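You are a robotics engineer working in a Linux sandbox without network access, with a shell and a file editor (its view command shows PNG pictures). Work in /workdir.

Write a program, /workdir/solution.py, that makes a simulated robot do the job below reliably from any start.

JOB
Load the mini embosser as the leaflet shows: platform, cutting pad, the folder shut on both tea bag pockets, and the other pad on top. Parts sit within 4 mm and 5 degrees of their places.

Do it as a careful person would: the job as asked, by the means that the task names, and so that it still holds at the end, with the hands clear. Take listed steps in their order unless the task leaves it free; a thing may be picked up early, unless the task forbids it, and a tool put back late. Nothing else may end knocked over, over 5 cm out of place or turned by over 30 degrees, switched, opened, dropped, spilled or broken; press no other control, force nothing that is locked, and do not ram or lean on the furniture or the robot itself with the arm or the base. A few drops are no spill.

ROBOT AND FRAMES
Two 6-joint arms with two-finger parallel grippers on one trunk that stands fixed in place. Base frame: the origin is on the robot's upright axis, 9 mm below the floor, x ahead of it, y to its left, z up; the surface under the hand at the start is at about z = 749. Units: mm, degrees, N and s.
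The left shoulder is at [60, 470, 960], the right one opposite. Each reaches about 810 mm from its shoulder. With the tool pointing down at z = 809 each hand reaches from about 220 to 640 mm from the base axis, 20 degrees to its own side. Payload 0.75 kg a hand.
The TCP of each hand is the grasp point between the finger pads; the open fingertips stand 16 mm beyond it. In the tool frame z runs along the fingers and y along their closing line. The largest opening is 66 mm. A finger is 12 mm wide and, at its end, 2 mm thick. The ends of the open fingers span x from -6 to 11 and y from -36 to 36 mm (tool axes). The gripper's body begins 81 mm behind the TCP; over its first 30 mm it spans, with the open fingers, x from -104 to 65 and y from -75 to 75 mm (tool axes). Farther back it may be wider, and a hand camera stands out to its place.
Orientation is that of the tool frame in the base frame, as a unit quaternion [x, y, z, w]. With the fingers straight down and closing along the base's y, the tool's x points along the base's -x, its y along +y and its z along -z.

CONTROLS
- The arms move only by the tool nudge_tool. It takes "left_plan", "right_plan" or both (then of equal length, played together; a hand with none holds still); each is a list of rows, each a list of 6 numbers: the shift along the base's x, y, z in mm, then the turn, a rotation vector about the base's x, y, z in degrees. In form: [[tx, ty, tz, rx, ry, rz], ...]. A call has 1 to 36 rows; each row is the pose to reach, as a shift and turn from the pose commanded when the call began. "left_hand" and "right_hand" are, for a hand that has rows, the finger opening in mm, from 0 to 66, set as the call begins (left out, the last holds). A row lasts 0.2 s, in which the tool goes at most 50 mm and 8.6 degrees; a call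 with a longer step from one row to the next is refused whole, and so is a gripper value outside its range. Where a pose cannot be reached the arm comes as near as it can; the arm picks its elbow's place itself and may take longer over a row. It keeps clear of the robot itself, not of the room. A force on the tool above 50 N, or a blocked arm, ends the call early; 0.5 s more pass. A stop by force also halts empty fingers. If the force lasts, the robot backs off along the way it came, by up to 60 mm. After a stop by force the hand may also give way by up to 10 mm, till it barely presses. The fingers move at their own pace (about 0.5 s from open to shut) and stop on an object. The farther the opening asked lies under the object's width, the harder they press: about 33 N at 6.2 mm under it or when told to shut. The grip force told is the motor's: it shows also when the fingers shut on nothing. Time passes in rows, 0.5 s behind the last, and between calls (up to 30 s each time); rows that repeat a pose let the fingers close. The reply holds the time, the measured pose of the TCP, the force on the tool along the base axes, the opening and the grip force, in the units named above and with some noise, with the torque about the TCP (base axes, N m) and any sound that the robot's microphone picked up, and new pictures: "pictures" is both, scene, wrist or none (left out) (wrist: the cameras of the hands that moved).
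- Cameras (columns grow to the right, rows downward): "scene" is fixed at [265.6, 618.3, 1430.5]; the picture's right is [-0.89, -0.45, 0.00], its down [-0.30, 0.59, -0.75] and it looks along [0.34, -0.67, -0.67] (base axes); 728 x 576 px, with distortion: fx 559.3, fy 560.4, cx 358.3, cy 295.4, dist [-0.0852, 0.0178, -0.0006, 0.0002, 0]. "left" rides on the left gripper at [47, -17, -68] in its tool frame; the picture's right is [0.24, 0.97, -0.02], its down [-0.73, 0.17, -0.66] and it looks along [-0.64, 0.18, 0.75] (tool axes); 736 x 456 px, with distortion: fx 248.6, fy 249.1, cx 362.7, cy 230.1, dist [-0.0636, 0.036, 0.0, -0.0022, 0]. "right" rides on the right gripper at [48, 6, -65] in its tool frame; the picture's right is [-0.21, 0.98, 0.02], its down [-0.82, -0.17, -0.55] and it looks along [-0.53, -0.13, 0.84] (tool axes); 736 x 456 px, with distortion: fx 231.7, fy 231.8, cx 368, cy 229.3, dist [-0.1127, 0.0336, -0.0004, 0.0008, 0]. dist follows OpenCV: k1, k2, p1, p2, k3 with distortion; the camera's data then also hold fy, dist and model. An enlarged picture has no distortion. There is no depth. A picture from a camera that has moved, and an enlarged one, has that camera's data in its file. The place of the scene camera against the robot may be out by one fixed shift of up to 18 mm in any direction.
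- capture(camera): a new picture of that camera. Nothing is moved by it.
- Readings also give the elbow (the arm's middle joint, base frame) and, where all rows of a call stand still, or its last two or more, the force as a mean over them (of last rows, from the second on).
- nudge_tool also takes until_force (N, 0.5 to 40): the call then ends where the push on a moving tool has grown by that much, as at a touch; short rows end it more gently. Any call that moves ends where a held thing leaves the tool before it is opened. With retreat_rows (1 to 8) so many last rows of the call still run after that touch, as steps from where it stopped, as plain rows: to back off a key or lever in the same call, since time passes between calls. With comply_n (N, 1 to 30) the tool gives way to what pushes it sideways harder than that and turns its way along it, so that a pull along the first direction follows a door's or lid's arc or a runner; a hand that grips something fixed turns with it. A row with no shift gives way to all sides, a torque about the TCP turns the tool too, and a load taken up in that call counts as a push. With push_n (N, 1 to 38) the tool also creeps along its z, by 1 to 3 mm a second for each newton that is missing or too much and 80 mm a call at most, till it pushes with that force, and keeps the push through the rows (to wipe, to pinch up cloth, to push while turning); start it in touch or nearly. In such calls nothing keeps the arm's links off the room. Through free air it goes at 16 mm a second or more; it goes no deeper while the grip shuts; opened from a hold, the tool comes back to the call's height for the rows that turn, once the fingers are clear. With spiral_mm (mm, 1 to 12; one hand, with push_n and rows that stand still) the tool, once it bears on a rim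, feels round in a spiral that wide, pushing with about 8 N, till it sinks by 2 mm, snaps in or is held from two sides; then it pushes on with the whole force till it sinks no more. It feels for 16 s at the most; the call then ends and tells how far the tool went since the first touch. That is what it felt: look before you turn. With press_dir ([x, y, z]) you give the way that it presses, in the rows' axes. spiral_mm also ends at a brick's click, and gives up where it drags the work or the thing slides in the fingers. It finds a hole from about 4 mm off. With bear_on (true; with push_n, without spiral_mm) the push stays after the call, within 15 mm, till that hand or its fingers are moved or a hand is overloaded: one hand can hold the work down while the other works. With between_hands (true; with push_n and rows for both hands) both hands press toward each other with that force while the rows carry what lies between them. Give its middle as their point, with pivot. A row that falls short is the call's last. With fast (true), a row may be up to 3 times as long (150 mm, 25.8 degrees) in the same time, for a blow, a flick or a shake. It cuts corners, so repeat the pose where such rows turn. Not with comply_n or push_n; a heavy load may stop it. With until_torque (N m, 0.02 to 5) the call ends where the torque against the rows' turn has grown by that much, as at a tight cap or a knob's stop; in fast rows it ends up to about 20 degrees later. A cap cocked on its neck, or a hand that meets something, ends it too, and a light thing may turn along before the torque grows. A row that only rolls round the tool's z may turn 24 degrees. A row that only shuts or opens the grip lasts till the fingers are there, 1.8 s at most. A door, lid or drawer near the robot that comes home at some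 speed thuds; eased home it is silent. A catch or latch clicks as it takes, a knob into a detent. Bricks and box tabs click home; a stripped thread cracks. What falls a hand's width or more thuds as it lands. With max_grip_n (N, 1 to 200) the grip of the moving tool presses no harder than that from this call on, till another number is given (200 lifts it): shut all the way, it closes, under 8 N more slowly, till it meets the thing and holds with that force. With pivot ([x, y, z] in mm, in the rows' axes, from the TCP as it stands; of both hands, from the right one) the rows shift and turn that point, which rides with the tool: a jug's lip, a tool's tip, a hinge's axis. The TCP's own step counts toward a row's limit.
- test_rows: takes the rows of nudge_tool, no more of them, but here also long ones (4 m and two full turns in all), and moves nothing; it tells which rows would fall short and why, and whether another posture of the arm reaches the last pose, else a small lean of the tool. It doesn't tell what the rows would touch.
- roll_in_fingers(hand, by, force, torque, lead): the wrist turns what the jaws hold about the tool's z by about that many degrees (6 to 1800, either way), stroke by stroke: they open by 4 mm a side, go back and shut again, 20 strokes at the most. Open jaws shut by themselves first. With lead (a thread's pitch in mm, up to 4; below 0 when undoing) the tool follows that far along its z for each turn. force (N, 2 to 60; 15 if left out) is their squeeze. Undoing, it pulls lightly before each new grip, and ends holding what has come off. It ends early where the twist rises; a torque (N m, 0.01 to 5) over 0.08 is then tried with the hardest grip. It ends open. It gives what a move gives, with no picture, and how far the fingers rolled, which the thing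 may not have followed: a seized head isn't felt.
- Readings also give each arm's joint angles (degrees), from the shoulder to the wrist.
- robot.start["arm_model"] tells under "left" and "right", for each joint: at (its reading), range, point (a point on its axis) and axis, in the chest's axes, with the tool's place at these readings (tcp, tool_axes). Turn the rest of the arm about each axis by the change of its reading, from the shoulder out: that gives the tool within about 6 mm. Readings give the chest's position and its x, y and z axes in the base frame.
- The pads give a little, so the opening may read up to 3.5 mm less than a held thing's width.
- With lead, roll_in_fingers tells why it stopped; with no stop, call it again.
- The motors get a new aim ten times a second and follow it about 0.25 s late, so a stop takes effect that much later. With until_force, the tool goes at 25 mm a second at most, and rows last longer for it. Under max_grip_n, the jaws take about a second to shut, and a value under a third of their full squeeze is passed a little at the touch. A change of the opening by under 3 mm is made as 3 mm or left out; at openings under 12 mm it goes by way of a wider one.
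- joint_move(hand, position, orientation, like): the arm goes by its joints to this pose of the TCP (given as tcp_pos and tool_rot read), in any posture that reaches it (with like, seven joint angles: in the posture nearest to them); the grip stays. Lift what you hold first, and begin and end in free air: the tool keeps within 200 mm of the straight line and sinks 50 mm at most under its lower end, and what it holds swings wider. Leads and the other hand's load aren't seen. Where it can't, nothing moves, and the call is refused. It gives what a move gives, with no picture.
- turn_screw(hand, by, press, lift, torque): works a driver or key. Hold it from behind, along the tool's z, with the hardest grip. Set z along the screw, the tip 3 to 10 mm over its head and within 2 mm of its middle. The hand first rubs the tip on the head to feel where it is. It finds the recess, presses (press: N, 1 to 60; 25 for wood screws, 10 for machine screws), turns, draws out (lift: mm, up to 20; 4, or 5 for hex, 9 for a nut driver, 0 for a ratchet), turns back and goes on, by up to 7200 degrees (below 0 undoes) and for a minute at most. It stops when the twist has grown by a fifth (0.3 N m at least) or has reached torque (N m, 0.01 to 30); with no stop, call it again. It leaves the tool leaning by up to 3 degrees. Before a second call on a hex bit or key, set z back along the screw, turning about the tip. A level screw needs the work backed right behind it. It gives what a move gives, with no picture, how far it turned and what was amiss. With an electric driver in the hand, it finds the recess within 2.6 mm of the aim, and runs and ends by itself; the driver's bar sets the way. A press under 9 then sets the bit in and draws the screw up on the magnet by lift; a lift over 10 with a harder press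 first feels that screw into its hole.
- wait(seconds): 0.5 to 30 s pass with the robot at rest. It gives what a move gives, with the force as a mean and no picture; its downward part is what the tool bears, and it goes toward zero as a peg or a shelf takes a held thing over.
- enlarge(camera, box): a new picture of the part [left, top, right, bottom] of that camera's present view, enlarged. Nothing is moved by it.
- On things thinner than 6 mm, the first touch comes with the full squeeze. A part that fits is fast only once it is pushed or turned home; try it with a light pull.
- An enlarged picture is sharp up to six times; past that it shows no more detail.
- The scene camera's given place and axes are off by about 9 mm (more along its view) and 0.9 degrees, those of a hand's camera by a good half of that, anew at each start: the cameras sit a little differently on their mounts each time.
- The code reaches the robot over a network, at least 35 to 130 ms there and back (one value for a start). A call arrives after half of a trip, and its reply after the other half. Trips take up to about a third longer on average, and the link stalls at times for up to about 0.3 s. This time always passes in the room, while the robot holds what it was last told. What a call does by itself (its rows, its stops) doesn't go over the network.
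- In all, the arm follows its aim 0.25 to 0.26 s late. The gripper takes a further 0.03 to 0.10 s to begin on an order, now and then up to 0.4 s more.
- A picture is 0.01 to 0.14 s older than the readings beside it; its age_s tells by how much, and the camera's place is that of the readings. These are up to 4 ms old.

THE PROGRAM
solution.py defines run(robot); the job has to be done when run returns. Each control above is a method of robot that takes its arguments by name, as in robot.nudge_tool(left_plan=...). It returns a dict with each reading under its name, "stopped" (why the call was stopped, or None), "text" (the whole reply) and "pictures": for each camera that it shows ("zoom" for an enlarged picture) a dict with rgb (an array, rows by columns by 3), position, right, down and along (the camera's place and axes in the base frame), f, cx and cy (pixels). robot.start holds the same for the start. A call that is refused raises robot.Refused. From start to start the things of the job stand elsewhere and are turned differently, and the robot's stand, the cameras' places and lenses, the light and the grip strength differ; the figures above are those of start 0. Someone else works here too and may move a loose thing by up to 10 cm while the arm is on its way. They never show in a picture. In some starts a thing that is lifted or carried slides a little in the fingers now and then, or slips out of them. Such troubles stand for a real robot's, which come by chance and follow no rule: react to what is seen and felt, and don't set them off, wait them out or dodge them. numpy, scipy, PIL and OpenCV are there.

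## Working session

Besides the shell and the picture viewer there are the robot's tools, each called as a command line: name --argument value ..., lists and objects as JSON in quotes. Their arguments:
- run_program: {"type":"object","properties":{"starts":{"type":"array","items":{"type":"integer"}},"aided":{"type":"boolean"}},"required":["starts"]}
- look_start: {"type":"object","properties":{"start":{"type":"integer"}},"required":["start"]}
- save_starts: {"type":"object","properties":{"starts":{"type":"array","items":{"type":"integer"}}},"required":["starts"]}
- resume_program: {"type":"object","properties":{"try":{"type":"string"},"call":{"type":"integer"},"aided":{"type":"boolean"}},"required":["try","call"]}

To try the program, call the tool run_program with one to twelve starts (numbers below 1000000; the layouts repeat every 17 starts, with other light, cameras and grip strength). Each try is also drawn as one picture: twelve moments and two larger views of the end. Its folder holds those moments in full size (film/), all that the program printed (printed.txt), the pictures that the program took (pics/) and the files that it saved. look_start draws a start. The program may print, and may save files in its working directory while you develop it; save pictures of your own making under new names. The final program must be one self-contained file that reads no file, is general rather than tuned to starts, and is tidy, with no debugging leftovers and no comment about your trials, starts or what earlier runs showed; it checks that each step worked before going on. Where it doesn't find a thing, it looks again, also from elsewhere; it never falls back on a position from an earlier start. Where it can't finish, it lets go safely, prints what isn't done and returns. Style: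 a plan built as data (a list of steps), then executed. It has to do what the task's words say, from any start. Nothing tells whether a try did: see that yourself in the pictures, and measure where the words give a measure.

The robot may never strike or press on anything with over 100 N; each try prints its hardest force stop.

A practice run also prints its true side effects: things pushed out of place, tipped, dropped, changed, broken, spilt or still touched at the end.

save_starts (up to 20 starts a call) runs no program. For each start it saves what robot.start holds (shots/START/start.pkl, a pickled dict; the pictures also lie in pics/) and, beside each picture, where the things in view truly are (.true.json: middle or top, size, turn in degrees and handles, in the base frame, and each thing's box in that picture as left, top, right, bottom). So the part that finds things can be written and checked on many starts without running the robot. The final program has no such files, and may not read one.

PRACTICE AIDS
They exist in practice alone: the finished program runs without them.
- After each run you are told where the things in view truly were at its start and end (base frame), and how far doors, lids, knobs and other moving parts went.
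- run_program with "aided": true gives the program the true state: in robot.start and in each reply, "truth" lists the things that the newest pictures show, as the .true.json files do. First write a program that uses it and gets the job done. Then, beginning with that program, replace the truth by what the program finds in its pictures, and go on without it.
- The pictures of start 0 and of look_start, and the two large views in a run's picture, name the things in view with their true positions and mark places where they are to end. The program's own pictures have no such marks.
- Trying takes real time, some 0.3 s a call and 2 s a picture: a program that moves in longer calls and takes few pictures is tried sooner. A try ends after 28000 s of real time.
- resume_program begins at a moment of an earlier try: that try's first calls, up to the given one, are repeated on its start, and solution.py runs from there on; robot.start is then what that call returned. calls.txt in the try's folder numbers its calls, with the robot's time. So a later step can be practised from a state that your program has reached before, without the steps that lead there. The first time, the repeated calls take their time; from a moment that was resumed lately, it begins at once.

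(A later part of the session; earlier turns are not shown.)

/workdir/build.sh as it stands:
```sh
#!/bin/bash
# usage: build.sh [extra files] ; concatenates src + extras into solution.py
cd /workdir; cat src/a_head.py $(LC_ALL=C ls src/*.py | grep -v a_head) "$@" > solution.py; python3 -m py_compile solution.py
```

```bash
cd /workdir && cp -r src bak/src102 && ./build.sh && wc solution.py && sed -n 1,520p solution.py
```

```text
  2267  15111 114256 solution.py
"""Loads the mini embosser: platform, pad, open folder, two pockets, flap shut, top pad.

Lengths are in mm and angles in degrees. Poses are 4 x 4 matrices. The board frame has its
origin in the middle of the project board's top, u (x) along the embosser toward its infeed
end, v (y) away from the robot and z up. The hand cameras find their own pose in that frame
from the board's printed grid, which makes up for the arms' loose readings.
"""
from collections import defaultdict
from contextlib import suppress
from copy import copy
from functools import cached_property
from itertools import cycle, product
from typing import Callable, NamedTuple

import cv2
import numpy as np
from scipy.optimize import nnls
from scipy.spatial.transform import Rotation

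# The board and the plan of the embosser on it, in the board frame.
BOARD_HALF = (330.0, 160.0)
GRID_HALF = (320.0, 150.0)
GRID_CELL = 10.0
BED_ENDS = (-200.0, 75.0)
BED_V = 75.0
STACK_U = 15.0
RAIL_INNER, RAIL_OUTER, RAIL_TOP = 30.4, 38.0, 33.5
COVER_LIP = (-62.7, BED_V, 62.0)
# The embosser's bed, housing and crank as boxes, each by its lowest and its highest corner.
EMBOSSER = (((-200, 37, 0), (75, 113, 33.5)), ((-115, 25, 0), (-55, 125, 98)), ((-130, -25, 50), (-72, 25, 80)))
# The pairs of sticks that raise thin parts off the board: their middle, half their distance and half their length.
STANDS = {"cutting pad": ((220, 3, 50, 25), (220, -100, 50, 25)), "pocket": ((40, -110, 15, 18), (-75, -110, 15, 18))}
STICK_TOP = 10.0
STICKS = tuple(((u + side * apart - 4, v - half, 0), (u + side * apart + 4, v + half, STICK_TOP))
               for stands in STANDS.values() for u, v, apart, half in stands for side in (-1, 1))
STICK_CORNER = (-284.0, -146.0)     # the near left corner of the sticks that bear the folder
LEAFLET = ((-330, 215, 0), (290, 400, 260))
STAND = ((-300, -600, 0), (173, 600, 840))      # the robot's own, in the base frame

# The hands.
TIP = (2.5, 0.0, 16.0)      # in the tool frame: the middle of the fingertips' ends
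HEEL = (-5.6, 0.0, .15)     # in the tip frame: the fingers' lowest corner while the hand leans
WIDE_OPEN = 66.0
SOFT_GRIP, FULL_GRIP = 4, 200       # limits of the squeeze; under the soft one the jaws close slowly
FREE_FORCE = 13.0       # the most upward force that the joints' friction feigns
DEAD_BAND = np.array((.15, 1.09, .38, .11, .19, .11))       # of each joint
JITTER = np.array((.5, .5, .8, .17, .17, .17))      # of the pose that a hand comes to
# What stands out farthest from the hand, in the tip frame: a bracket, the camera, the jaws' rail.
HAND = [(x, side * y, z) for side in (-1, 1)
        for x, y, z in ((-104, 25, -116), (-60, 25, -97), (65, 35, -70), *product((-25, 25), (75,), (-97, -113)))]
# How a finger widens from its end, with y counted from the jaw's face.
FINGER_BACK = ((0, 4, 0), (-8, 16, -21), (7, 16, -21), (-15, 30, -46), (20, 30, -46))
FINGER_END = ((6, 0), (3, 0), (0, 0), (-3, 0), (-6, 0), (-7, -4), (-8, -8), (-9, -12))     # its rim, as x and z
# A finger's outline as its camera sees it, in the tip frame with y counted from the jaw's face:
# start, end and the way out, for its end, its inner edge and two stretches of its outer edge.
FINGER_OUTLINE = (((4.2, 1.2, 2.7), (-3.9, -.3, -2.2), (0, -1, 1)),
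                  ((-3.4, -.2, .3), (-17.6, 4.0, -36.7), (0, -1, 0)),
                  ((4.1, 3.8, .3), (7.3, 16.0, -21.3), (1, 0, 0)),
                  ((8.1, 19.1, -26.7), (20.0, 30.0, -46.0), (1, 0, 0)))
# The middle of the space that the hands work in, in the base frame; the search for the board starts there.
WORKSPACE = (440.0, -60.0, 755.0)

# ---------------------------------------------------------------- geometry

def rot(vector):
    """Rotation matrix of a rotation vector in degrees."""
    return cv2.Rodrigues(np.radians(np.asarray(vector, float)))[0]


def rotvec(matrix):
    return np.degrees(Rotation.from_matrix(matrix[:3, :3]).as_rotvec())


def pose(place=(0, 0, 0), axes=None):
    out = np.eye(4)
    out[:3, 3] = place
    if axes is not None:
        out[:3, :3] = axes
    return out


def flat(u, v, z, yaw=0.0):
    return pose((u, v, z), rot((0, 0, yaw)))


def turned(*vectors):
    """A pose that is turned by one rotation vector after the other, each in the axes left by the last."""
    axes = np.eye(3)
    for vector in vectors:
        axes = axes @ rot(vector)
    return pose(axes=axes)


def inv(frame):
    return pose(-frame[:3, :3].T @ frame[:3, 3], frame[:3, :3].T)


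def carry(frame, points):
    return np.asarray(points, float) @ frame[:3, :3].T + frame[:3, 3]


def moved(frame, step):
    """The frame shifted by step[:3] and turned about its own origin by step[3:]."""
    return pose(frame[:3, 3] + step[:3], rot(step[3:]) @ frame[:3, :3])


def between(start, end):
    """The step that takes one frame to another."""
    return np.r_[end[:3, 3] - start[:3, 3], rotvec(end[:3, :3] @ start[:3, :3].T)]


def shifted(frame, u=0.0, v=0.0, z=0.0):
    return pose((u, v, z)) @ frame


def yaw_of(frame):
    return float(np.degrees(np.arctan2(frame[1, 0], frame[0, 0])))


def tilt_of(frame):
    return float(np.degrees(np.arccos(np.clip(frame[2, 2], -1, 1))))


def levelled(frame, z=None):
    return flat(*frame[:2, 3], frame[2, 3] if z is None else z, yaw_of(frame))


def lattice(half_x, half_y, cell):
    """Points round the origin of a plane, in rows along y."""
    x, y = np.meshgrid(np.arange(-half_x, half_x + .01, cell), np.arange(-half_y, half_y + .01, cell))
    return np.dstack([x, y, np.zeros_like(x)])


def inside(points, box, margin=0.0):
    return ((points > np.array(box[0]) - margin) & (points < np.array(box[1]) + margin)).all(-1)


def hidden(eye, points, boxes):
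    """Which points lie behind one of the boxes, seen from the eye."""
    way = points - eye
    way = np.where(np.abs(way) < 1e-6, 1e-6, way)
    out = np.zeros(points.shape[:-1], bool)
    for low, high in boxes:
        first, second = (low - eye) / way, (high - eye) / way
        enters, leaves = np.minimum(first, second).max(-1), np.maximum(first, second).min(-1)
        out |= (enters < np.minimum(leaves, 1)) & (leaves > 0)
    return out


def wrap(value, period=360.0):
    return (value + period / 2) % period - period / 2


def norm(vector):
    return np.linalg.norm(vector, axis=-1)


def unit(vector):
    vector = np.asarray(vector, float)
    return vector / np.maximum(norm(vector), 1e-9)[..., None]


# ---------------------------------------------------------------- pictures

def without_grid(image):
    return cv2.morphologyEx(image, cv2.MORPH_OPEN, np.ones((5, 5), np.uint8))


class View:
    """One picture with its lens; `frame` is the camera's pose in the frame of the work."""

    def __init__(self, picture):
        self.rgb = np.asarray(picture["rgb"])[..., :3].astype(np.float32)
        self.rows, self.cols = self.rgb.shape[:2]
        self.focal = np.array([picture["f"], picture.get("fy") or picture["f"]], float)
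        self.centre = np.array([picture["cx"], picture["cy"]], float)
        dist = picture.get("dist")
        self.dist = np.zeros(5) if dist is None else np.array(dist, float)
        axes = np.array([picture["right"], picture["down"], picture["along"]], float).T
        self.told = pose(picture["position"], Rotation.from_matrix(axes).as_matrix())
        self.frame = self.told
        self.clear = np.ones((self.rows, self.cols), bool)
        self.log = np.log(self.rgb + 12)
        self.plain = without_grid(self.log)
        corners = np.array([[0, 0], [self.cols, 0], [0, self.rows], [self.cols, self.rows]])
        self.widest = (self.rays(corners)[:, :2] ** 2).sum(1).max() * 1.2

    def distort(self, x, y):
        k1, k2, p1, p2, k3 = self.dist
        r2 = x * x + y * y
        gain = 1 + r2 * (k1 + r2 * (k2 + r2 * k3))
        return (x * gain + 2 * p1 * x * y + p2 * (r2 + 2 * x * x),
                y * gain + p1 * (r2 + 2 * y * y) + 2 * p2 * x * y)

    def rays(self, pixels):
        """Directions of pixels in the camera's frame, with z = 1."""
        k1, k2, _, _, k3 = self.dist
        goal = (np.asarray(pixels, float) - self.centre) / self.focal
        radii = np.linspace(0, 3, 600)
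        seen = np.maximum.accumulate(radii * (1 + k1 * radii ** 2 + k2 * radii ** 4 + k3 * radii ** 6))
        aim = goal
        for _ in range(3):
            plain = unit(aim) * np.interp(norm(aim), seen, radii)[:, None]
            aim = aim + goal - np.stack(self.distort(*plain.T), 1)
        return np.c_[plain, np.ones(len(plain))]

    def pixels(self, points, frame=None):
        """Where points of the work's frame show; far outside the picture if they do not."""
        local = carry(inv(self.frame if frame is None else frame), points)
        depth = np.maximum(local[..., 2], 1e-3)
        x, y = local[..., 0] / depth, local[..., 1] / depth
        out = np.stack(self.distort(x, y), -1) * self.focal + self.centre
        out[x * x + y * y > self.widest] = -1e4
        return out

    def shows(self, pixels, margin=2):
        col, row = pixels[..., 0], pixels[..., 1]
        inside = (col > margin) & (col < self.cols - 1 - margin) & (row > margin) & (row < self.rows - 1 - margin)
        return inside & self.clear[np.where(inside, row + .5, 0).astype(int), np.where(inside, col + .5, 0).astype(int)]

    def sample(self, image, pixels):
        return cv2.remap(image, pixels.astype(np.float32), None, cv2.INTER_LINEAR, borderMode=cv2.BORDER_REPLICATE)

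    def on_plane(self, pixels, z=0.0):
        rays = self.rays(pixels) @ self.frame[:3, :3].T
        return self.frame[:3, 3] + rays * ((z - self.frame[2, 3]) / np.minimum(rays[:, 2], -1e-3))[:, None]

    def from_above(self, plane, half_u, half_v, cell, screens=EMBOSSER):
        """The picture laid out on a plane round its origin (rows along y), and where it is valid."""
        points = carry(plane, lattice(half_u, half_v, cell))
        pixels = self.pixels(points)
        return self.sample(self.rgb, pixels), self.shows(pixels) & ~hidden(self.frame[:3, 3], points, screens)

    def ground(self):
        """The log colour of the bare board."""
        colours, valid = self.from_above(np.eye(4), *GRID_HALF, 3.7)
        colours = np.log(colours[valid] + 12) if valid.any() else self.log[self.clear]
        order = np.argsort(colours.mean(1))
        return np.median(colours[order[len(order) // 4:len(order) // 2 + 1]], 0)

    @cached_property
    def in_green(self):
        """The picture for finding edges, with all but the green things left out."""
        red, green, _ = np.moveaxis(self.log - self.ground(), 2, 0)
        return np.dstack([cv2.GaussianBlur(green - red, (0, 0), 1).clip(.05, .45)] * 3)

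    @cached_property
    def seamless(self):
        """The picture for finding edges, without thin dark lines such as the shade along a hinge."""
        return without_grid(cv2.morphologyEx(self.log, cv2.MORPH_CLOSE, np.ones((3, 3), np.uint8)))

    def showing(self, plain):
        view = copy(self)
        view.plain = plain
        return view

# ---------------------------------------------------------------- edges of known shapes

def stroke(start, end, outward, spacing=4.0, trim=2.0):
    """Probes along a straight edge: each is a point, a point 1 mm on, and a point 1 mm outside."""
    start, end = np.asarray(start, float), np.asarray(end, float)
    length, way = norm(end - start), unit(end - start)
    points = start + np.linspace(trim, length - trim, max(2, int(length / spacing)))[:, None] * way
    return np.stack([points, points + way, points + np.asarray(outward, float)], 1)


def edge_profiles(view, probes, reach):
    """Colour slopes across the probes, outward; also their pixels, normals and which are in sight."""
    at, on, out = np.moveaxis(view.pixels(probes), 1, 0)
    way = unit(on - at)
    normal = way[:, ::-1] * (-1, 1)
    normal *= np.where(((out - at) * normal).sum(1) < 0, -1, 1)[:, None]
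    line = at[:, None] + np.arange(-reach - 1, reach + 1.01, .5)[:, None] * normal[:, None]
    seen = view.shows(line).all(1)
    colour = np.mean([view.sample(view.plain, line + slide * way[:, None]) for slide in (-3, -1.5, 0, 1.5, 3)], 0)
    return colour[:, 4:] - colour[:, :-4], at, normal, seen


def find_edges(view, probes, reach, sense=0, floor=.03):
    """The edge within `reach` pixels of each probe: its pixel, its normal, whether found, whether in sight.

    A sense of 1 asks for a brighter inside, -1 for a darker one, 0 for any change of colour.
    """
    slopes, at, normal, seen = edge_profiles(view, probes, reach)
    power = -sense * slopes.mean(2) if sense else norm(slopes) / np.sqrt(3)
    steps = np.linspace(-reach, reach, power.shape[1])
    crest = np.zeros_like(power, bool)
    crest[:, 1:-1] = (power[:, 1:-1] >= power[:, 2:]) & (power[:, 1:-1] > power[:, :-2]) & (power[:, 1:-1] > floor)
    best = (crest * np.sqrt(np.abs(power)) * np.exp(-(steps / reach) ** 2)).argmax(1).clip(1, len(steps) - 2)
    before, peak, after = (power[np.arange(len(best)), best + i] for i in (-1, 0, 1))
    offset = steps[best] + .25 * np.clip((after - before) / np.maximum(2 * peak - before - after, 1e-6), -1, 1)
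    return at + offset[:, None] * normal, normal, seen & crest.any(1), seen


def fit_edges(views, shape, start, doubt, reaches=(6, 4, 3), sense=0, floor=.03):
    """Fits the numbers of shape(numbers, view) -> probes to the edges in the views.

    Gives the numbers, their standard errors and, for each probe, how often it was met and was in sight.
    """
    start, doubt = np.asarray(start, float), np.asarray(doubt, float)
    numbers, nudges = start.copy(), np.eye(len(start)) * .01
    for reach in reaches:
        slopes, misses, found, seen = [], [], [], []
        for view in views:
            probes = shape(numbers, view)
            pixels, normal, hit, visible = find_edges(view, probes, reach, sense, floor)
            here = view.pixels(probes[:, 0])
            slopes.append(np.array([((view.pixels(shape(numbers + nudge, view)[:, 0]) - here) * normal).sum(1) / .01
                                    for nudge in nudges]).T * hit[:, None])
            misses.append(((pixels - here) * normal).sum(1))
            found.append(hit)
            seen.append(visible)
        slope, miss, hit = np.vstack(slopes), np.concatenate(misses), np.concatenate(found)
        step = np.zeros(len(start))
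        for width in np.geomspace(reach, .8, 8):
            weight = hit / (1 + ((miss - slope @ step) / width) ** 2) ** 2
            information = slope.T @ (slope * weight[:, None]) + np.diag(doubt ** -2.0)
            step = np.linalg.solve(information, slope.T @ (weight * miss) - (numbers - start) / doubt ** 2)
        numbers = numbers + step
    met = (hit & (np.abs(miss - slope @ step) < 1.3)).reshape(len(views), -1)
    return numbers, np.sqrt(np.diag(np.linalg.inv(information))), met.sum(0), np.sum(seen, 0)


# ---------------------------------------------------------------- the board's grid

def thin_lines(view):
    """Points on thin bright lines over a dull ground: rays, normals of their planes of sight, strength."""
    smooth = cv2.GaussianBlur(np.log(view.rgb.mean(2) + 12), (0, 0), 1.1)
    gy, gx = np.gradient(smooth)
    xx = cv2.Sobel(smooth, cv2.CV_32F, 2, 0, ksize=3, scale=.25)
    yy = cv2.Sobel(smooth, cv2.CV_32F, 0, 2, ksize=3, scale=.25)
    xy = np.gradient(gx, axis=0)
    spread = np.hypot((xx - yy) / 2, xy)
    bend = spread - (xx + yy) / 2
    weight = np.clip(bend, 0, .05)
    a, b, total = (cv2.GaussianBlur(part * weight, (0, 0), 1.8) for part in ((yy - xx) / 2, -xy, spread))
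    angle = np.arctan2(b, a) / 2
    nx, ny = np.cos(angle), np.sin(angle)
    offset = (gx * nx + gy * ny) / np.maximum(bend, 1e-6)
    colour = cv2.blur(view.log, (7, 7))
    box = np.ones((7, 7), np.uint8)
    ground = cv2.morphologyEx(smooth, cv2.MORPH_OPEN, np.ones((9, 9), np.uint8))
    even = cv2.morphologyEx(ground, cv2.MORPH_GRADIENT, box) < .25
    keep = ((np.abs(offset) < .55) & (bend > .004) & (np.hypot(a, b) > .7 * total) & even & view.clear
            & (colour.max(2) - colour.min(2) < .5))
    keep[:3] = keep[-3:] = keep[:, :3] = keep[:, -3:] = False
    _, labels, stats, _ = cv2.connectedComponentsWithStats(keep.astype(np.uint8))
    keep &= stats[labels, cv2.CC_STAT_AREA] >= 4
    row, col = np.nonzero(keep)
    stride = len(row) // 9000 + 1
    row, col = row[::stride], col[::stride]
    across = np.c_[nx[row, col], ny[row, col]]
    pixels = np.c_[col, row] + across * offset[row, col, None]
    rays = unit(view.rays(pixels))
    along = unit(unit(view.rays(pixels + across[:, ::-1] * (-1, 1))) - rays)
    return rays, unit(np.cross(rays, along)), (smooth - ground)[row, col]


def line_skew(rays, normals):
    """For lines given in board axes: which coordinate each keeps, and its angle to that family."""
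    skew = normals[:, :2] / np.sqrt(np.maximum(1 - rays[:, :2] ** 2, 1e-3))
    runs = np.abs(skew).argmin(1)
    return 1 - runs, skew[np.arange(len(runs)), runs]


def grid_rotation(rays, normals, axes, doubt):
    """Turns the camera till the lines run along the board's axes."""
    first = axes
    for width in np.radians(np.geomspace(max(2 * doubt, 4), 3, 12)):
        seen, planes = rays @ axes.T, normals @ axes.T
        keeps, skew = line_skew(seen, planes)
        runs = np.eye(3)[1 - keeps]
        slope = np.cross(planes, runs) / np.sqrt(np.maximum(1 - (seen * runs).sum(1) ** 2, 1e-3))[:, None]
        weight = np.exp(-.5 * (skew / width) ** 2) * (seen[:, 2] < -.2)
        hold = 100 / doubt ** 2
        step = np.linalg.solve(slope.T @ (slope * weight[:, None]) + hold * np.eye(3),
                               -slope.T @ (weight * np.degrees(skew)) - hold * rotvec(axes @ first.T))
        axes = rot(step) @ axes
    return axes


def grid_hits(lines, frame, focal, slack):
    """The line points that may be the grid's: places, the coordinate each keeps, mm a pixel, strength."""
    rays, normals, strength = lines
    seen = rays @ frame[:3, :3].T
    keeps, skew = line_skew(seen, normals @ frame[:3, :3].T)
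    reach = -frame[2, 3] / np.minimum(seen[:, 2], -1e-3)
    places = frame[:3, 3] + seen * reach[:, None]
    sideways = seen[np.arange(len(keeps)), keeps]
    blur = reach / focal * np.hypot(sideways, seen[:, 2]) / np.maximum(-seen[:, 2], 1e-3) * rays[:, 2]
    use = ((seen[:, 2] < -.2) & (np.abs(skew) < .17) & (blur < 2.2)
           & (np.abs(places[:, :2]) < np.array(GRID_HALF) + slack).all(1))
    return places[use], keeps[use], blur[use], strength[use]


def grid_polish(lines, frame, focal, slack, doubt, seed=None):
    """Pulls the camera onto the nearest grid lines, working outward from a seed if there is one.

    Gives its pose, the information matrix, and how many points of each family bear it out.
    """
    first, hold = frame, np.diag(1 / np.repeat(doubt, 3) ** 2)
    information, support = np.zeros((6, 6)), np.zeros(2)
    rounds = [] if seed is None else [(radius, 1.3) for radius in (35, 45, 55, 70, 85, 105, 130, 170, 220)]
    for radius, width in rounds + [(None, width) for width in (1.5, 1.0, .7, .4, .2, .2)]:
        places, keeps, blur, _ = grid_hits(lines, frame, focal, slack)
        if len(places) < 20:
            break
        index = np.arange(len(keeps))
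        miss = wrap(places[index, keeps], GRID_CELL)
        arm = places - frame[:3, 3]
        pull = np.eye(3)[keeps]
        pull[:, 2] = -arm[index, keeps] / arm[:, 2]
        slope = np.c_[pull, np.radians(np.cross(arm, pull))]
        weight = np.exp(-.5 * miss ** 2 / (width ** 2 + (.5 * blur) ** 2)) / (.1 + blur) ** 2 / 8
        if radius:
            weight *= norm(places - seed) < radius
        information = slope.T @ (slope * weight[:, None])
        frame = moved(frame, np.linalg.solve(information + hold,
                                             -slope.T @ (weight * miss) - hold @ between(first, frame)))
        band = .25 + .5 * blur
        support = np.bincount(keeps, (np.abs(miss) < band) - 2 * band / GRID_CELL, 2)
    return frame, information, support


def lock_on_grid(lines, prior, focal, doubt):
    """The camera's pose over the grid, right but for a whole number of cells."""
    slack = 2 * doubt[0] + 6 * doubt[1]
    rays = lines[0] @ prior[:3, :3].T
    places = prior[:2, 3] - rays[:, :2] * prior[2, 3] / np.minimum(rays[:, 2:], -1e-3)
    near = (np.abs(places) < np.array(GRID_HALF) + slack).all(1)
    lines = [part[near] for part in lines]
    guesses = [prior[:3, :3]] if doubt[1] < 2 else []
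    for yaw in (0, -20, 20) if doubt[1] > 5 else (0,):
        axes = grid_rotation(lines[0], lines[1], rot((0, 0, yaw)) @ prior[:3, :3], doubt[1])
        if all(norm(rotvec(axes @ other.T)) > .5 for other in guesses):
            guesses.append(axes)
    best = (None, None, np.zeros(2))
    for axes in guesses:
        places, keeps, _, _ = grid_hits(lines, pose(prior[:3, 3], axes), focal, slack)
        if len(places) < 60:
            continue
        spots = places[::len(places) // 60]
        around = np.exp(-.5 * (norm(spots[:, None] - places) / 35) ** 2)
        density = np.minimum(around @ keeps, around @ (1 - keeps))
        scales = 1 + np.linspace(-1, 1, 41) * min(3 * min(doubt[0], 14) / prior[2, 3], .25)
        for _ in range(2):
            spot = density.argmax()
            density = density * (1 - around[spot, ::len(places) // 60] ** .3)
            waves = np.array([np.exp(2j * np.pi / GRID_CELL * np.outer(scales, places[keeps == axis, axis] - prior[axis, 3]))
                              @ around[spot, keeps == axis] for axis in range(2)])
            peak = np.abs(waves).sum(0).argmax()
            foot = prior[:2, 3] + wrap(-np.angle(waves[:, peak]) / (2 * np.pi) * GRID_CELL - prior[:2, 3], GRID_CELL)
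            eye = np.r_[foot, prior[2, 3] * scales[peak]]
            found = grid_polish(lines, pose(eye, axes), focal, slack, (15, 1.5),
                                eye + (spots[spot] - prior[:3, 3]) * scales[peak])
            if found[2].sum() > best[2].sum():
                best = found
    return best[0] if best[2].min() > 60 else None


def bold_votes(lines, frame, focal):
    """For each axis, how bold the lines of each of the five phases are."""
    places, keeps, blur, strength = grid_hits(lines, frame, focal, np.inf)
    votes = np.zeros((2, 5))
    for axis in range(2):
        count = places[:, axis] / GRID_CELL
        use = (keeps == axis) & (np.abs(wrap(count, 1)) < .07)
        if use.sum() > 10:
            phase = np.round(count[use]).astype(int) % 5
            bold = strength[use] * np.maximum(blur[use], .3)
            votes[axis] = np.bincount(phase, np.sign(bold - np.median(bold)), 5) / (np.bincount(phase, minlength=5) + 30)
    return votes


def landmark_votes(view, frame, shifts):
    """For each shift of the board, how well its outline and the embosser's rails match the picture."""
    (u, v), (first, last) = BOARD_HALF, BED_ENDS
    rim = np.vstack([stroke((-u, side * v, 0), (u, side * v, 0), (0, side, 0), 25) for side in (-1, 1)]
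                    + [stroke((side * u, -v, 0), (side * u, v, 0), (side, 0, 0), 15) for side in (-1, 1)])
    rails = np.vstack([stroke((first, BED_V + side * RAIL_INNER, RAIL_TOP), (last, BED_V + side * RAIL_INNER, RAIL_TOP),
                              (0, -side, 0), 12, 4) for side in (-1, 1)]
                      + [stroke((end, BED_V + side * RAIL_INNER, RAIL_TOP), (end, BED_V + side * RAIL_OUTER, RAIL_TOP),
                                (way, 0, 0), 1.2, 3) for side in (-1, 1) for end, way in ((first, -1), (last, 1))])
    votes = 0
    for probes, bright in ((rim, False), (rails, True)):
        inner, outer = (view.pixels(probes[:, 0] + side * (probes[:, 2] - probes[:, 0]) + shifts[:, None], frame)
                        for side in (-3.5, 3.5))
        change = view.sample(view.log, inner) - view.sample(view.log, outer)
        met = change.mean(2) > .5 if bright else norm(change) > .6
        votes = votes + ((2 * met - 1).clip(-.1 if bright else -1) * (view.shows(inner) & view.shows(outer))).sum(1)
    return votes


def find_camera(view, prior, doubt):
    """The camera's pose over the board, from a prior that is off by about doubt = (mm, degrees).

    Gives the pose and its information matrix, or None where the picture leaves it open.
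    """
    lines, focal, frame = thin_lines(view), view.focal[0], prior
    if len(lines[0]) < 60:
        return None
    if doubt[0] + 3 * doubt[1] > 2.5:
        frame = lock_on_grid(lines, prior, focal, doubt)
        if frame is None:
            return None
        span = int(min(3 * doubt[0] / GRID_CELL + 2, 22))
        steps = np.mgrid[-span:span + 1, -span:span + 1, 0:1].reshape(3, -1).T
        bold = bold_votes(lines, frame, focal)
        off = norm(frame[:2, 3] - steps[:, :2] * GRID_CELL - prior[:2, 3]) / (doubt[0] + 1)
        score = (landmark_votes(view, frame, steps * GRID_CELL) - off ** 2
                 + 12 * (bold[0, steps[:, 0] % 5] + bold[1, steps[:, 1] % 5]))
        second, best = np.argsort(score)[-2:]
        if score[best] < max(score[second] + 6, 10):
            return None
        frame = shifted(frame, *(-steps[best] * GRID_CELL))
    frame, information, support = grid_polish(lines, frame, focal, 1, (3, 1))
    return (frame, information) if support.min() > 40 else None


# ---------------------------------------------------------------- the arms' geometry
```

```bash
cd /workdir && sed -n 521,980p solution.py
```

```text
class Chain:
    """Kinematics of one arm's six real joints, in the base frame."""

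    def __init__(self, start, side):
        model = start["arm_model"][side]
        self.real = [i for i, (low, high) in enumerate(model["range"]) if high > low]
        chest = np.array(start["chest position"], float)
        self.at = np.array(model["at"], float)[self.real]
        self.limits = np.array(model["range"], float)[self.real]
        self.points = np.array(model["point"], float)[self.real] + chest
        self.axes = unit(np.array(model["axis"], float)[self.real])
        self.tool = pose(model["tcp"] + chest, Rotation.from_matrix(np.array(model["tool_axes"]).T).as_matrix())

    def links(self, joints):
        """The tool's pose, with a point on each joint's axis and the axes."""
        frame, points, axes = np.eye(4), [], []
        for point, axis, angle in zip(self.points, self.axes, joints - self.at):
            points.append(carry(frame, point))
            axes.append(frame[:3, :3] @ axis)
            turn = rot(axis * angle)
            frame = frame @ pose(point - turn @ point, turn)
        return frame @ self.tool, np.array(points), np.array(axes)

    def forward(self, joints):
        return self.links(joints)[0]

    def jacobian(self, joints):
        """The tool's pose, and its step for one degree of each joint."""
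        tool, points, axes = self.links(joints)
        return tool, np.c_[np.radians(np.cross(axes, tool[:3, 3] - points)), axes].T

    def sag(self, joints):
        """By how much the joints' commands have to lead to bear the arm's weight."""
        tool, points, axes = self.links(joints)
        weights = np.array([points[1] + points[2], points[2] + points[4], points[4] + tool[:3, 3]]) / 2
        moment = [np.cross(weights[first:] - points[joint], (0, 0, -1)).sum(0) @ axes[joint]
                  for joint, first in ((1, 0), (2, 1))]
        return np.array([0, -.0011 * moment[0] - .55, -.0021 * moment[1] + .4, 0, .5, 0])

    def solve(self, goal, joints):
        """Joint angles for a pose, starting from the given ones, and by how much they miss it."""
        scale = np.array([1, 1, 1, 3, 3, 3.0])
        for _ in range(40):
            tool, slope = self.jacobian(joints)
            miss, slope = between(tool, goal) * scale, slope * scale[:, None]
            if norm(miss) < .01:
                break
            step = np.linalg.solve(slope.T @ slope + .002 * np.eye(6), slope.T @ miss)
            joints = joints + step * min(1, 15 / np.abs(step).max())
        return joints, float(norm(miss))



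class Servo:
    """Learns what pose has to be commanded for the soft joints to come to given angles.

    Its numbers, six of each: the joints' lags, their dead bands, a steady offset of the pose and a passing one.
    A joint's heading, from -1 to 1, tells where the command stands in its dead band.
    """

    def __init__(self, chain):
        self.chain, self.heading = chain, np.zeros(6)
        self.numbers = np.r_[np.zeros(6), DEAD_BAND, np.zeros(12)]
        self.covariance = np.diag(np.r_[.15 + .3 * DEAD_BAND, .02 + .12 * DEAD_BAND, JITTER, JITTER] ** 2)

    @staticmethod
    def fading(rows):
        """What is left of the passing offset after a call of so many rows."""
        return .68 * .91 ** rows if rows else 1.0

    def command(self, joints, heading=0.0, rows=0):
        lag, band, steady, passing = self.numbers.reshape(4, 6)
        led = self.chain.forward(joints + self.chain.sag(joints) + lag + band * heading)
        return moved(led, steady + passing * self.fading(rows))

    def restart(self, joints):
        """The command, as far as it is known, of an arm that holds the pose that it happens to have."""
        self.heading = np.zeros(6)
        self.covariance[12:18, 12:18] += np.diag(8 * JITTER) ** 2
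        return self.command(joints)

    def learn(self, command, joints, travel, heading, rows, free):
        """Updates the headings after a move and, if the hand touches nothing, the numbers."""
        fade, far = np.repeat([1, 1, 1, self.fading(rows)], 6), np.sqrt(np.abs(travel[:5]).max())
        drift = np.r_[(.008 + .002 * far) * (.5 + DEAD_BAND), .005 * far * DEAD_BAND, .25 * JITTER,
                      np.sqrt(1 - fade[-1] ** 2) * JITTER]
        self.numbers = self.numbers * fade
        self.covariance = self.covariance * np.outer(fade, fade) + np.diag(drift ** 2)
        per_step, band = np.linalg.inv(self.chain.jacobian(joints)[1]), self.numbers[6:12]
        lead = per_step @ between(self.command(joints), command)
        self.heading = np.where((np.abs(travel) > .05) | (rows > 3), heading, np.clip(lead / band, -1, 1))
        taut = np.abs(self.heading) == 1
        if free and taut.any():
            slope, miss = np.c_[np.eye(6), np.diag(self.heading), per_step, per_step][taut], (lead - band * self.heading)[taut]
            weight = np.linalg.inv(slope @ self.covariance @ slope.T + np.diag(.03 + .05 * DEAD_BAND[taut]) ** 2)
            gain = self.covariance @ slope.T @ weight / max(1, np.sqrt(miss @ weight @ miss / (4 * taut.sum())))
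            self.numbers = self.numbers + gain @ miss
            self.covariance = self.covariance - gain @ slope @ self.covariance

class Calibration:
    """Learns where the fingertips truly are over the board for given joint readings.

    Its numbers: a correction of the board's pose (6), the joints' zero errors (6), a correction
    of the camera's mount (6).
    """

    SPREAD = np.array([100, 100, 15, .4, .4, 10] + [2, .5, .5, 4.5, 2, 2.5] + [5, 4, 6, .4, .4, .4], float)

    def __init__(self, chain, board, mount):
        self.chain, self.board, self.told_mount = chain, board, mount
        self.numbers = np.zeros(18)
        self.covariance = np.diag(self.SPREAD ** 2)
        self.sightings = []
        self.finger_sightings = []

    @property
    def mount(self):
        """The camera in the tip frame."""
        return moved(self.told_mount, self.numbers[12:])

    @property
    def base(self):
        """The robot's base in the board frame."""
        return inv(moved(self.board, self.numbers[:6]))

    def tip(self, joints):
        return self.base @ self.chain.forward(joints + self.numbers[6:12]) @ pose(TIP)

    def joints_for(self, tip, near):
        zero = self.numbers[6:12]
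        joints, miss = self.chain.solve(inv(self.base) @ tip @ inv(pose(TIP)), near + zero)
        return joints - zero, miss

    def joints_to(self, place, near):
        """The joints that bring the tips to a place with the least change; the hand may turn a little."""
        joints, scale = near, np.array([1, 1, 1, .5, .5, .5])
        goal = inv(self.base) @ pose(place, self.tip(near)[:3, :3]) @ inv(pose(TIP))
        for _ in range(4):
            tool, slope = self.chain.jacobian(joints + self.numbers[6:12])
            miss, slope = between(tool, goal) * scale, slope * scale[:, None]
            joints = joints + np.linalg.solve(slope.T @ slope + .02 * np.eye(6), slope.T @ miss - .02 * (joints - near))
        return joints

    def camera(self, joints):
        """The camera's pose in the board frame, and its step for each of the numbers."""
        tool, points, axes = self.chain.links(joints + self.numbers[6:12])
        camera = tool @ pose(TIP) @ self.mount
        eye, turn = camera[:3, 3], self.base[:3, :3]
        slope = np.zeros((6, 18))
        slope[:3, :3] = slope[3:, 3:6] = -np.eye(3)
        slope[:3, 3:6] = -np.radians(np.cross(np.eye(3), eye - self.board[:3, 3] - self.numbers[:3])).T
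        slope[:, 6:12] = np.c_[np.radians(np.cross(axes, eye - points)), axes].T
        slope[:3, 12:15] = slope[3:, 15:] = tool[:3, :3]
        return self.base @ camera, np.vstack([turn @ slope[:3], turn @ slope[3:]])

    def doubt(self, joints):
        """How far the camera's predicted pose may be off, as (mm, degrees)."""
        slope = self.camera(joints)[1]
        spread = np.sqrt(np.diag(slope @ self.covariance @ slope.T))
        return spread[:3].max() + .3, spread[3:].max() + .1

    def add(self, joints, camera, information):
        floor = np.diag(np.repeat([.2, .07], 3) ** 2)
        weight = np.linalg.inv(np.linalg.inv(information + 1e-4 * np.eye(6)) + floor)
        self.sightings.append((joints, camera, weight))
        self.refit()

    def shift_board(self, shift):
        """Takes all that was learnt over to the board's new frame."""
        self.numbers[:6] = between(self.board, inv(shift @ self.base))
        self.sightings = [(joints, shift @ camera, weight / 2) for joints, camera, weight in self.sightings]

    def refit(self):
        for limit in (1e4, 300, 30, 12) if len(self.sightings) < 12 else (30, 12):
            information = np.diag(self.SPREAD ** -2)
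            pull = -self.numbers / self.SPREAD ** 2
            terms = [(np.eye(18)[12:], between(self.mount, mount), weight) for mount, weight in self.finger_sightings]
            for joints, camera, weight in self.sightings:
                predicted, slope = self.camera(joints)
                terms.append((slope, between(predicted, camera), weight))
            for slope, miss, weight in terms:
                weight = weight / (1 + miss @ weight @ miss / limit)
                information += slope.T @ weight @ slope
                pull += slope.T @ weight @ miss
            self.covariance = np.linalg.inv(information)
            self.numbers = self.numbers + self.covariance @ pull

    def add_fingers(self, views):
        """Pins the camera's mount down by the fingers' outlines in these views."""
        mount = self.mount

        def outline(step, view):
            probes = np.vstack([stroke(*edge, spacing=2.5, trim=1.5) for edge in FINGER_OUTLINE[:3]])
            probes = np.vstack([(probes + (0, view.opening / 2, 0)) * (1, side, 1) for side in (-1, 1)])
            return carry(view.frame @ inv(moved(mount, step)), probes)

        masks = [view.clear for view in views]
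        for view in views:
            view.clear = np.ones_like(view.clear)
        step, _, met, seen = fit_edges(views, outline, np.zeros(6), (1.5, 1.5, 1.5, .1, .1, .3), (10, 6, 3), -1, .08)
        for view, mask in zip(views, masks):
            view.clear = mask
        if met.sum() > .35 * seen.sum():
            to_tip = np.eye(6)
            to_tip[:3, 3:] = np.radians(np.cross(np.eye(3), -mount[:3, 3])).T
            weight = to_tip.T @ np.diag(np.array([.4, .2, .5, 3, 3, .4]) ** -2.0) @ to_tip
            self.finger_sightings = [(moved(mount, step), weight)]
            self.refit()


# ---------------------------------------------------------------- moving an arm

class Trouble(Exception):
    """A step did not go as planned."""


class Missing(Trouble):
    """A part is nowhere on the board."""


class OutOfReach(Trouble):
    """None of the ways to do something suits the arm."""


def first_of(ways):
    for way in ways:
        return way
    raise OutOfReach("it is out of the arm's reach")


def cut_short(reply):
    """Why a move ended early, if it did."""
    return reply["stopped"] or ("out of reach" if "out of reach" in reply["text"] else None)


def tip_pose(place, yaw=0.0, lean=0.0, roll=0.0):
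    """Fingers down and closing along v, camera toward -u; lean takes the wrist toward +u, roll toward -v."""
    return pose(place, rot((0, 0, yaw)) @ rot((roll, 0, 0)) @ np.diag([-1.0, 1, -1]) @ rot((0, lean, 0)))


def line_of(start, end, step, turn):
    """Poses from one to the other, the first left out."""
    way = between(start, end)
    count = int(max(1, np.ceil(norm(way[:3]) / step), np.ceil(norm(way[3:]) / turn)))
    return [moved(start, way * (i + 1) / count) for i in range(count)]


class Arm:
    """One arm, steered by the true pose of its fingertips in the board frame."""

    def __init__(self, robot, side):
        self.robot, self.side = robot, side
        self.chain = Chain(robot.start, side)
        self.read(robot.start)
        view = View(robot.start["pictures"][side])
        self.focal = view.focal[0]
        self.sight = unit(view.rays(np.mgrid[:view.rows:2, :view.cols:2][::-1].reshape(2, -1).T + .5)).astype(np.float32)
        self.sight = self.sight.reshape((view.rows + 1) // 2, -1, 3)
        self.model = Calibration(self.chain, flat(*WORKSPACE, -90), inv(self.tool @ pose(TIP)) @ view.told)
        self.servo = Servo(self.chain)
        self.command = self.servo.restart(self.joints)
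        self.berth = 3.0        # that the hand gives the robot's stand

    def read(self, reply):
        side = self.side
        self.tool = pose(reply[side + "_tcp_pos"], Rotation.from_quat(reply[side + "_tool_rot"]).as_matrix())
        self.joints = self.chain.solve(self.tool, np.array(reply[side + "_joint angles"], float)[self.chain.real])[0]
        self.opening = float(reply[side + "_opening"])
        self.squeeze = float(reply[side + "_grip_force"])
        self.bears = reply[side + "_force"][2] > FREE_FORCE

    @property
    def tip(self):
        return self.model.tip(self.joints)

    @property
    def headroom(self):
        """The angle from the fingertips up to the top edge of the camera's picture."""
        to_tips, to_edge = inv(self.model.mount)[:3, 3], self.sight[0, self.sight.shape[1] // 2]
        return np.degrees(np.arctan2(*to_tips[1:]) - np.arctan2(*to_edge[1:]))

    def posture(self, goal):
        """The joints for a pose, with elbow up and wrist unflipped; None if it is out of easy reach."""
        tool = inv(self.model.base) @ goal
        shoulder = self.chain.points[1]
        hand = norm(self.chain.tool[:3, 3] - self.chain.points[4]) + TIP[2]
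        reach = tool[:3, 3] - tool[:3, 2] * hand - shoulder
        if norm(reach) > 602:
            return None
        swing = np.degrees(np.arctan2(reach[1], reach[0]))
        seed = np.array([swing * self.chain.axes[0, 2], 35, 80, 0, 66, 0])
        first = self.model.tip(seed)
        first_axes = rot(np.degrees(np.cross(first[:3, 2], goal[:3, 2]))) @ first[:3, :3]
        spin = self.chain.links(seed)[2][5] @ self.chain.forward(seed)[:3, 2]
        seed[5] = spin * yaw_of(first_axes.T @ goal[:3, :3])
        joints, miss = seed, 0.0
        for via in line_of(self.model.tip(seed), goal, 100, 20):
            joints, miss = self.model.joints_for(via, joints)
        joints[5] = wrap(joints[5])
        return joints if miss < .1 and self.easy(joints, 1.5) else None

    def room(self, margin):
        """The joints' least and greatest angles, with neither elbow nor wrist stretched straight."""
        low, high = (self.chain.limits + (margin, -margin)).T
        low[[2, 4]] = 20 + 5 * margin, 6 + 5 * margin
        return low, high

    def easy(self, joints, margin):
        return bool(inside(joints, self.room(margin)))

    def route(self, joints, goals, step=25.0, turn=6.0, margin=0.0):
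        """The joints along straight lines through the poses, or None if the arm cannot follow them."""
        path, here = [], self.model.tip(joints)
        for goal in goals:
            for via in line_of(here, goal, step, turn):
                last, (joints, miss) = joints, self.model.joints_for(via, joints)
                if miss > 1 or not self.easy(joints, margin) or np.abs(joints - last).max() > 40:
                    return None
                path.append(joints)
            here = goal
        return path

    def can_pass(self, first, *others):
        joints = self.posture(first)
        return joints is not None and self.route(joints, others, margin=1.2) is not None

    def move(self, *goals, step=25.0, turn=6.0, **options):
        """Goes through the poses along straight lines."""
        path = self.route(self.joints, goals, step, turn)
        if path is None:
            raise Trouble(f"the {self.side} arm cannot reach {np.round(goals[-1][:3, 3])}")
        return self.follow(path, **options)

    def press(self, goal):
        """A slow move in touch with something."""
        self.move(goal, step=2.5, turn=2, touching=True)

    def draw_back(self, *way):
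        """Shifts the hand out of a tight spot; where it cannot go straight, it turns a little."""
        goal, path = shifted(self.tip, *way), [self.joints]
        for via in line_of(self.tip, goal, 15, 6):
            path.append(np.clip(self.model.joints_to(via[:3, 3], path[-1]), *self.room(.3)))
        self.follow(self.route(self.joints, [goal], 15) or path[1:])

    def swing(self, goal, floor=0.0, **options):
        """Goes to a pose by the joints, so that the wrist unwinds; the tips keep above `floor` on the way."""
        end = self.posture(goal)
        if end is None:
            raise Trouble(f"the {self.side} arm cannot reach {np.round(goal[:3, 3])}")
        start, origin = self.joints, self.tip[:3, 3]
        count = int(max(2, np.abs(end - start).max() / 6, norm(goal[:3, 3] - origin) / 25)) + 1
        path = []
        for share in np.linspace(0, 1, count + 1)[1:]:
            joints = start + (end - start) * share
            place = origin + (goal[:3, 3] - origin) * share
            place[2] = max(place[2], min(floor, goal[2, 3] + 40 * count * (1 - share)))
            straight = self.model.joints_to(place, joints)
            path.append(straight if self.easy(straight, 0) else joints)
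        return self.follow(path, **options)

    def follow(self, path, grip=None, look=False, touching=False):
        """Plays joint angles, leading each joint by its dead band; gives a picture from the end if asked to look."""
        before = ([self.joints] + path)[-2]
        if np.abs(path[-1] - before).max() > 1:
            path = path[:-1] + [before + (path[-1] - before) * share for share in (.55, .85, 1)]
        commands, heading, start, last = [], self.servo.heading, self.joints, self.joints
        for rows, joints in enumerate(path, 1):
            moving = np.abs(joints - last) > .04
            was, heading = heading, np.where(moving, np.sign(joints - last), heading)
            if abs(heading[1] - was[1]) > .5:
                commands.append(self.servo.command(last, .85 * heading, rows))
            commands.append(self.servo.command(joints, heading, rows))
            last = np.where(moving, joints, last)
        reply = self.send(commands, grip, look)
        self.servo.learn(self.command, self.joints, self.joints - start, heading, len(path), not (touching or self.bears))
        return self.picture(reply) if look else None

    def send(self, commands, grip, look):
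        """Commands these poses in as few calls as the robot allows."""
        reply, poses, options = None, [self.command], {}
        for command in commands:
            poses += line_of(poses[-1], command, 45, 7)
        poses = poses[1:] + poses[-1:]
        if grip is not None:
            options[self.side + "_hand"] = float(np.clip(grip, 0, WIDE_OPEN))
        while poses:
            rows = []
            while poses and len(rows) < 36 and (not rows or norm(np.array(rows[-1][3:])) < 100):
                rows.append(between(self.command, poses.pop(0)).tolist())
            if look and not poses:
                options["pictures"] = "wrist"
            reply = self.call(rows, **options)
            if cut_short(reply):
                raise Trouble(f"the {self.side} arm did not get there: {cut_short(reply)}")
        return reply

    def settle(self, goal, within=(1.0, .6, .7), tries=7, spare=0.0):
        """Corrects the pose till it is within these distances (along, across the jaws, up) of the goal.

        It may stay higher by `spare`, so that it does not bear on what it touches.
        """
        across = unit(goal[:3, 1] * (1, 1, 0))
        axes = np.array([np.cross(across, (0, 0, 1)), across, (0, 0, 1)])
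        for attempt in range(tries + 1):
            aim = shifted(goal, z=np.clip(self.tip[2, 3] - goal[2, 3], 0, spare))
            miss = between(self.tip, aim)
            off = max((np.abs(axes @ miss[:3]) / within).max(), abs(miss[5]) / within[1], norm(miss[3:]) / (2 * within[1]))
            if self.bears and miss[2] < -3:
                raise Trouble(f"the {self.side} hand has come down on something")
            if off < 1 + .08 * attempt or attempt == tries:
                return
            self.move(aim, step=8)

    def jaws(self, opening, **options):
        """Sets the fingers and waits for them."""
        self.call([[0.0] * 6] * 2, **{self.side + "_hand": float(opening)}, **options)

    def call(self, rows, **options):
        """One call of nudge_tool. If it is cut short, the robot takes the pose that it has got to as its command."""
        try:
            reply = self.robot.nudge_tool(**{self.side + "_plan": rows}, **options)
        except self.robot.Refused as refusal:
            raise Trouble(f"a move of the {self.side} arm was refused: {refusal}") from refusal
        self.read(reply)
        self.command = moved(self.command, np.array(rows[-1]))
        if cut_short(reply):
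            self.berth += 3 * (not reply["stopped"])
            self.command = self.servo.restart(self.joints)
        return reply

    def look(self):
        return self.picture(self.robot.capture(camera=self.side))

    def picture(self, reply):
        """The hand camera's view with its pose in the board frame; each one also betters the calibration."""
        view = View(reply["pictures"][self.side])
        view.opening = self.opening
        view.clear = ~cv2.resize(self.finger_mask().astype(np.uint8), (view.cols, view.rows),
                                 interpolation=cv2.INTER_NEAREST).astype(bool)
        found = find_camera(view, self.model.camera(self.joints)[0], self.model.doubt(self.joints))
        if found is not None:
            self.model.add(self.joints, *found)
        view.located, view.joints = found is not None, self.joints
        view.frame, view.tip = self.model.camera(self.joints)[0], self.tip
        return view

    def finger_mask(self):
        to_camera = inv(self.model.mount)
        margin = .012 if self.model.finger_sightings else .05
        mask = np.zeros(self.sight.shape[:2], bool)
        for side in (-1, 1):
            within = []
            for start, end, outward in FINGER_OUTLINE:
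                start, end, out = carry(to_camera, (np.array([start, end, np.add(start, outward)])
                                                    + (0, self.opening / 2, 0)) * (1, side, 1))
                normal = unit(np.cross(start, end))
                within.append(self.sight @ (normal * np.sign(normal @ out)).astype(np.float32) < margin)
            mask |= within[0] & within[1] & (within[2] | within[3])
        return mask
```

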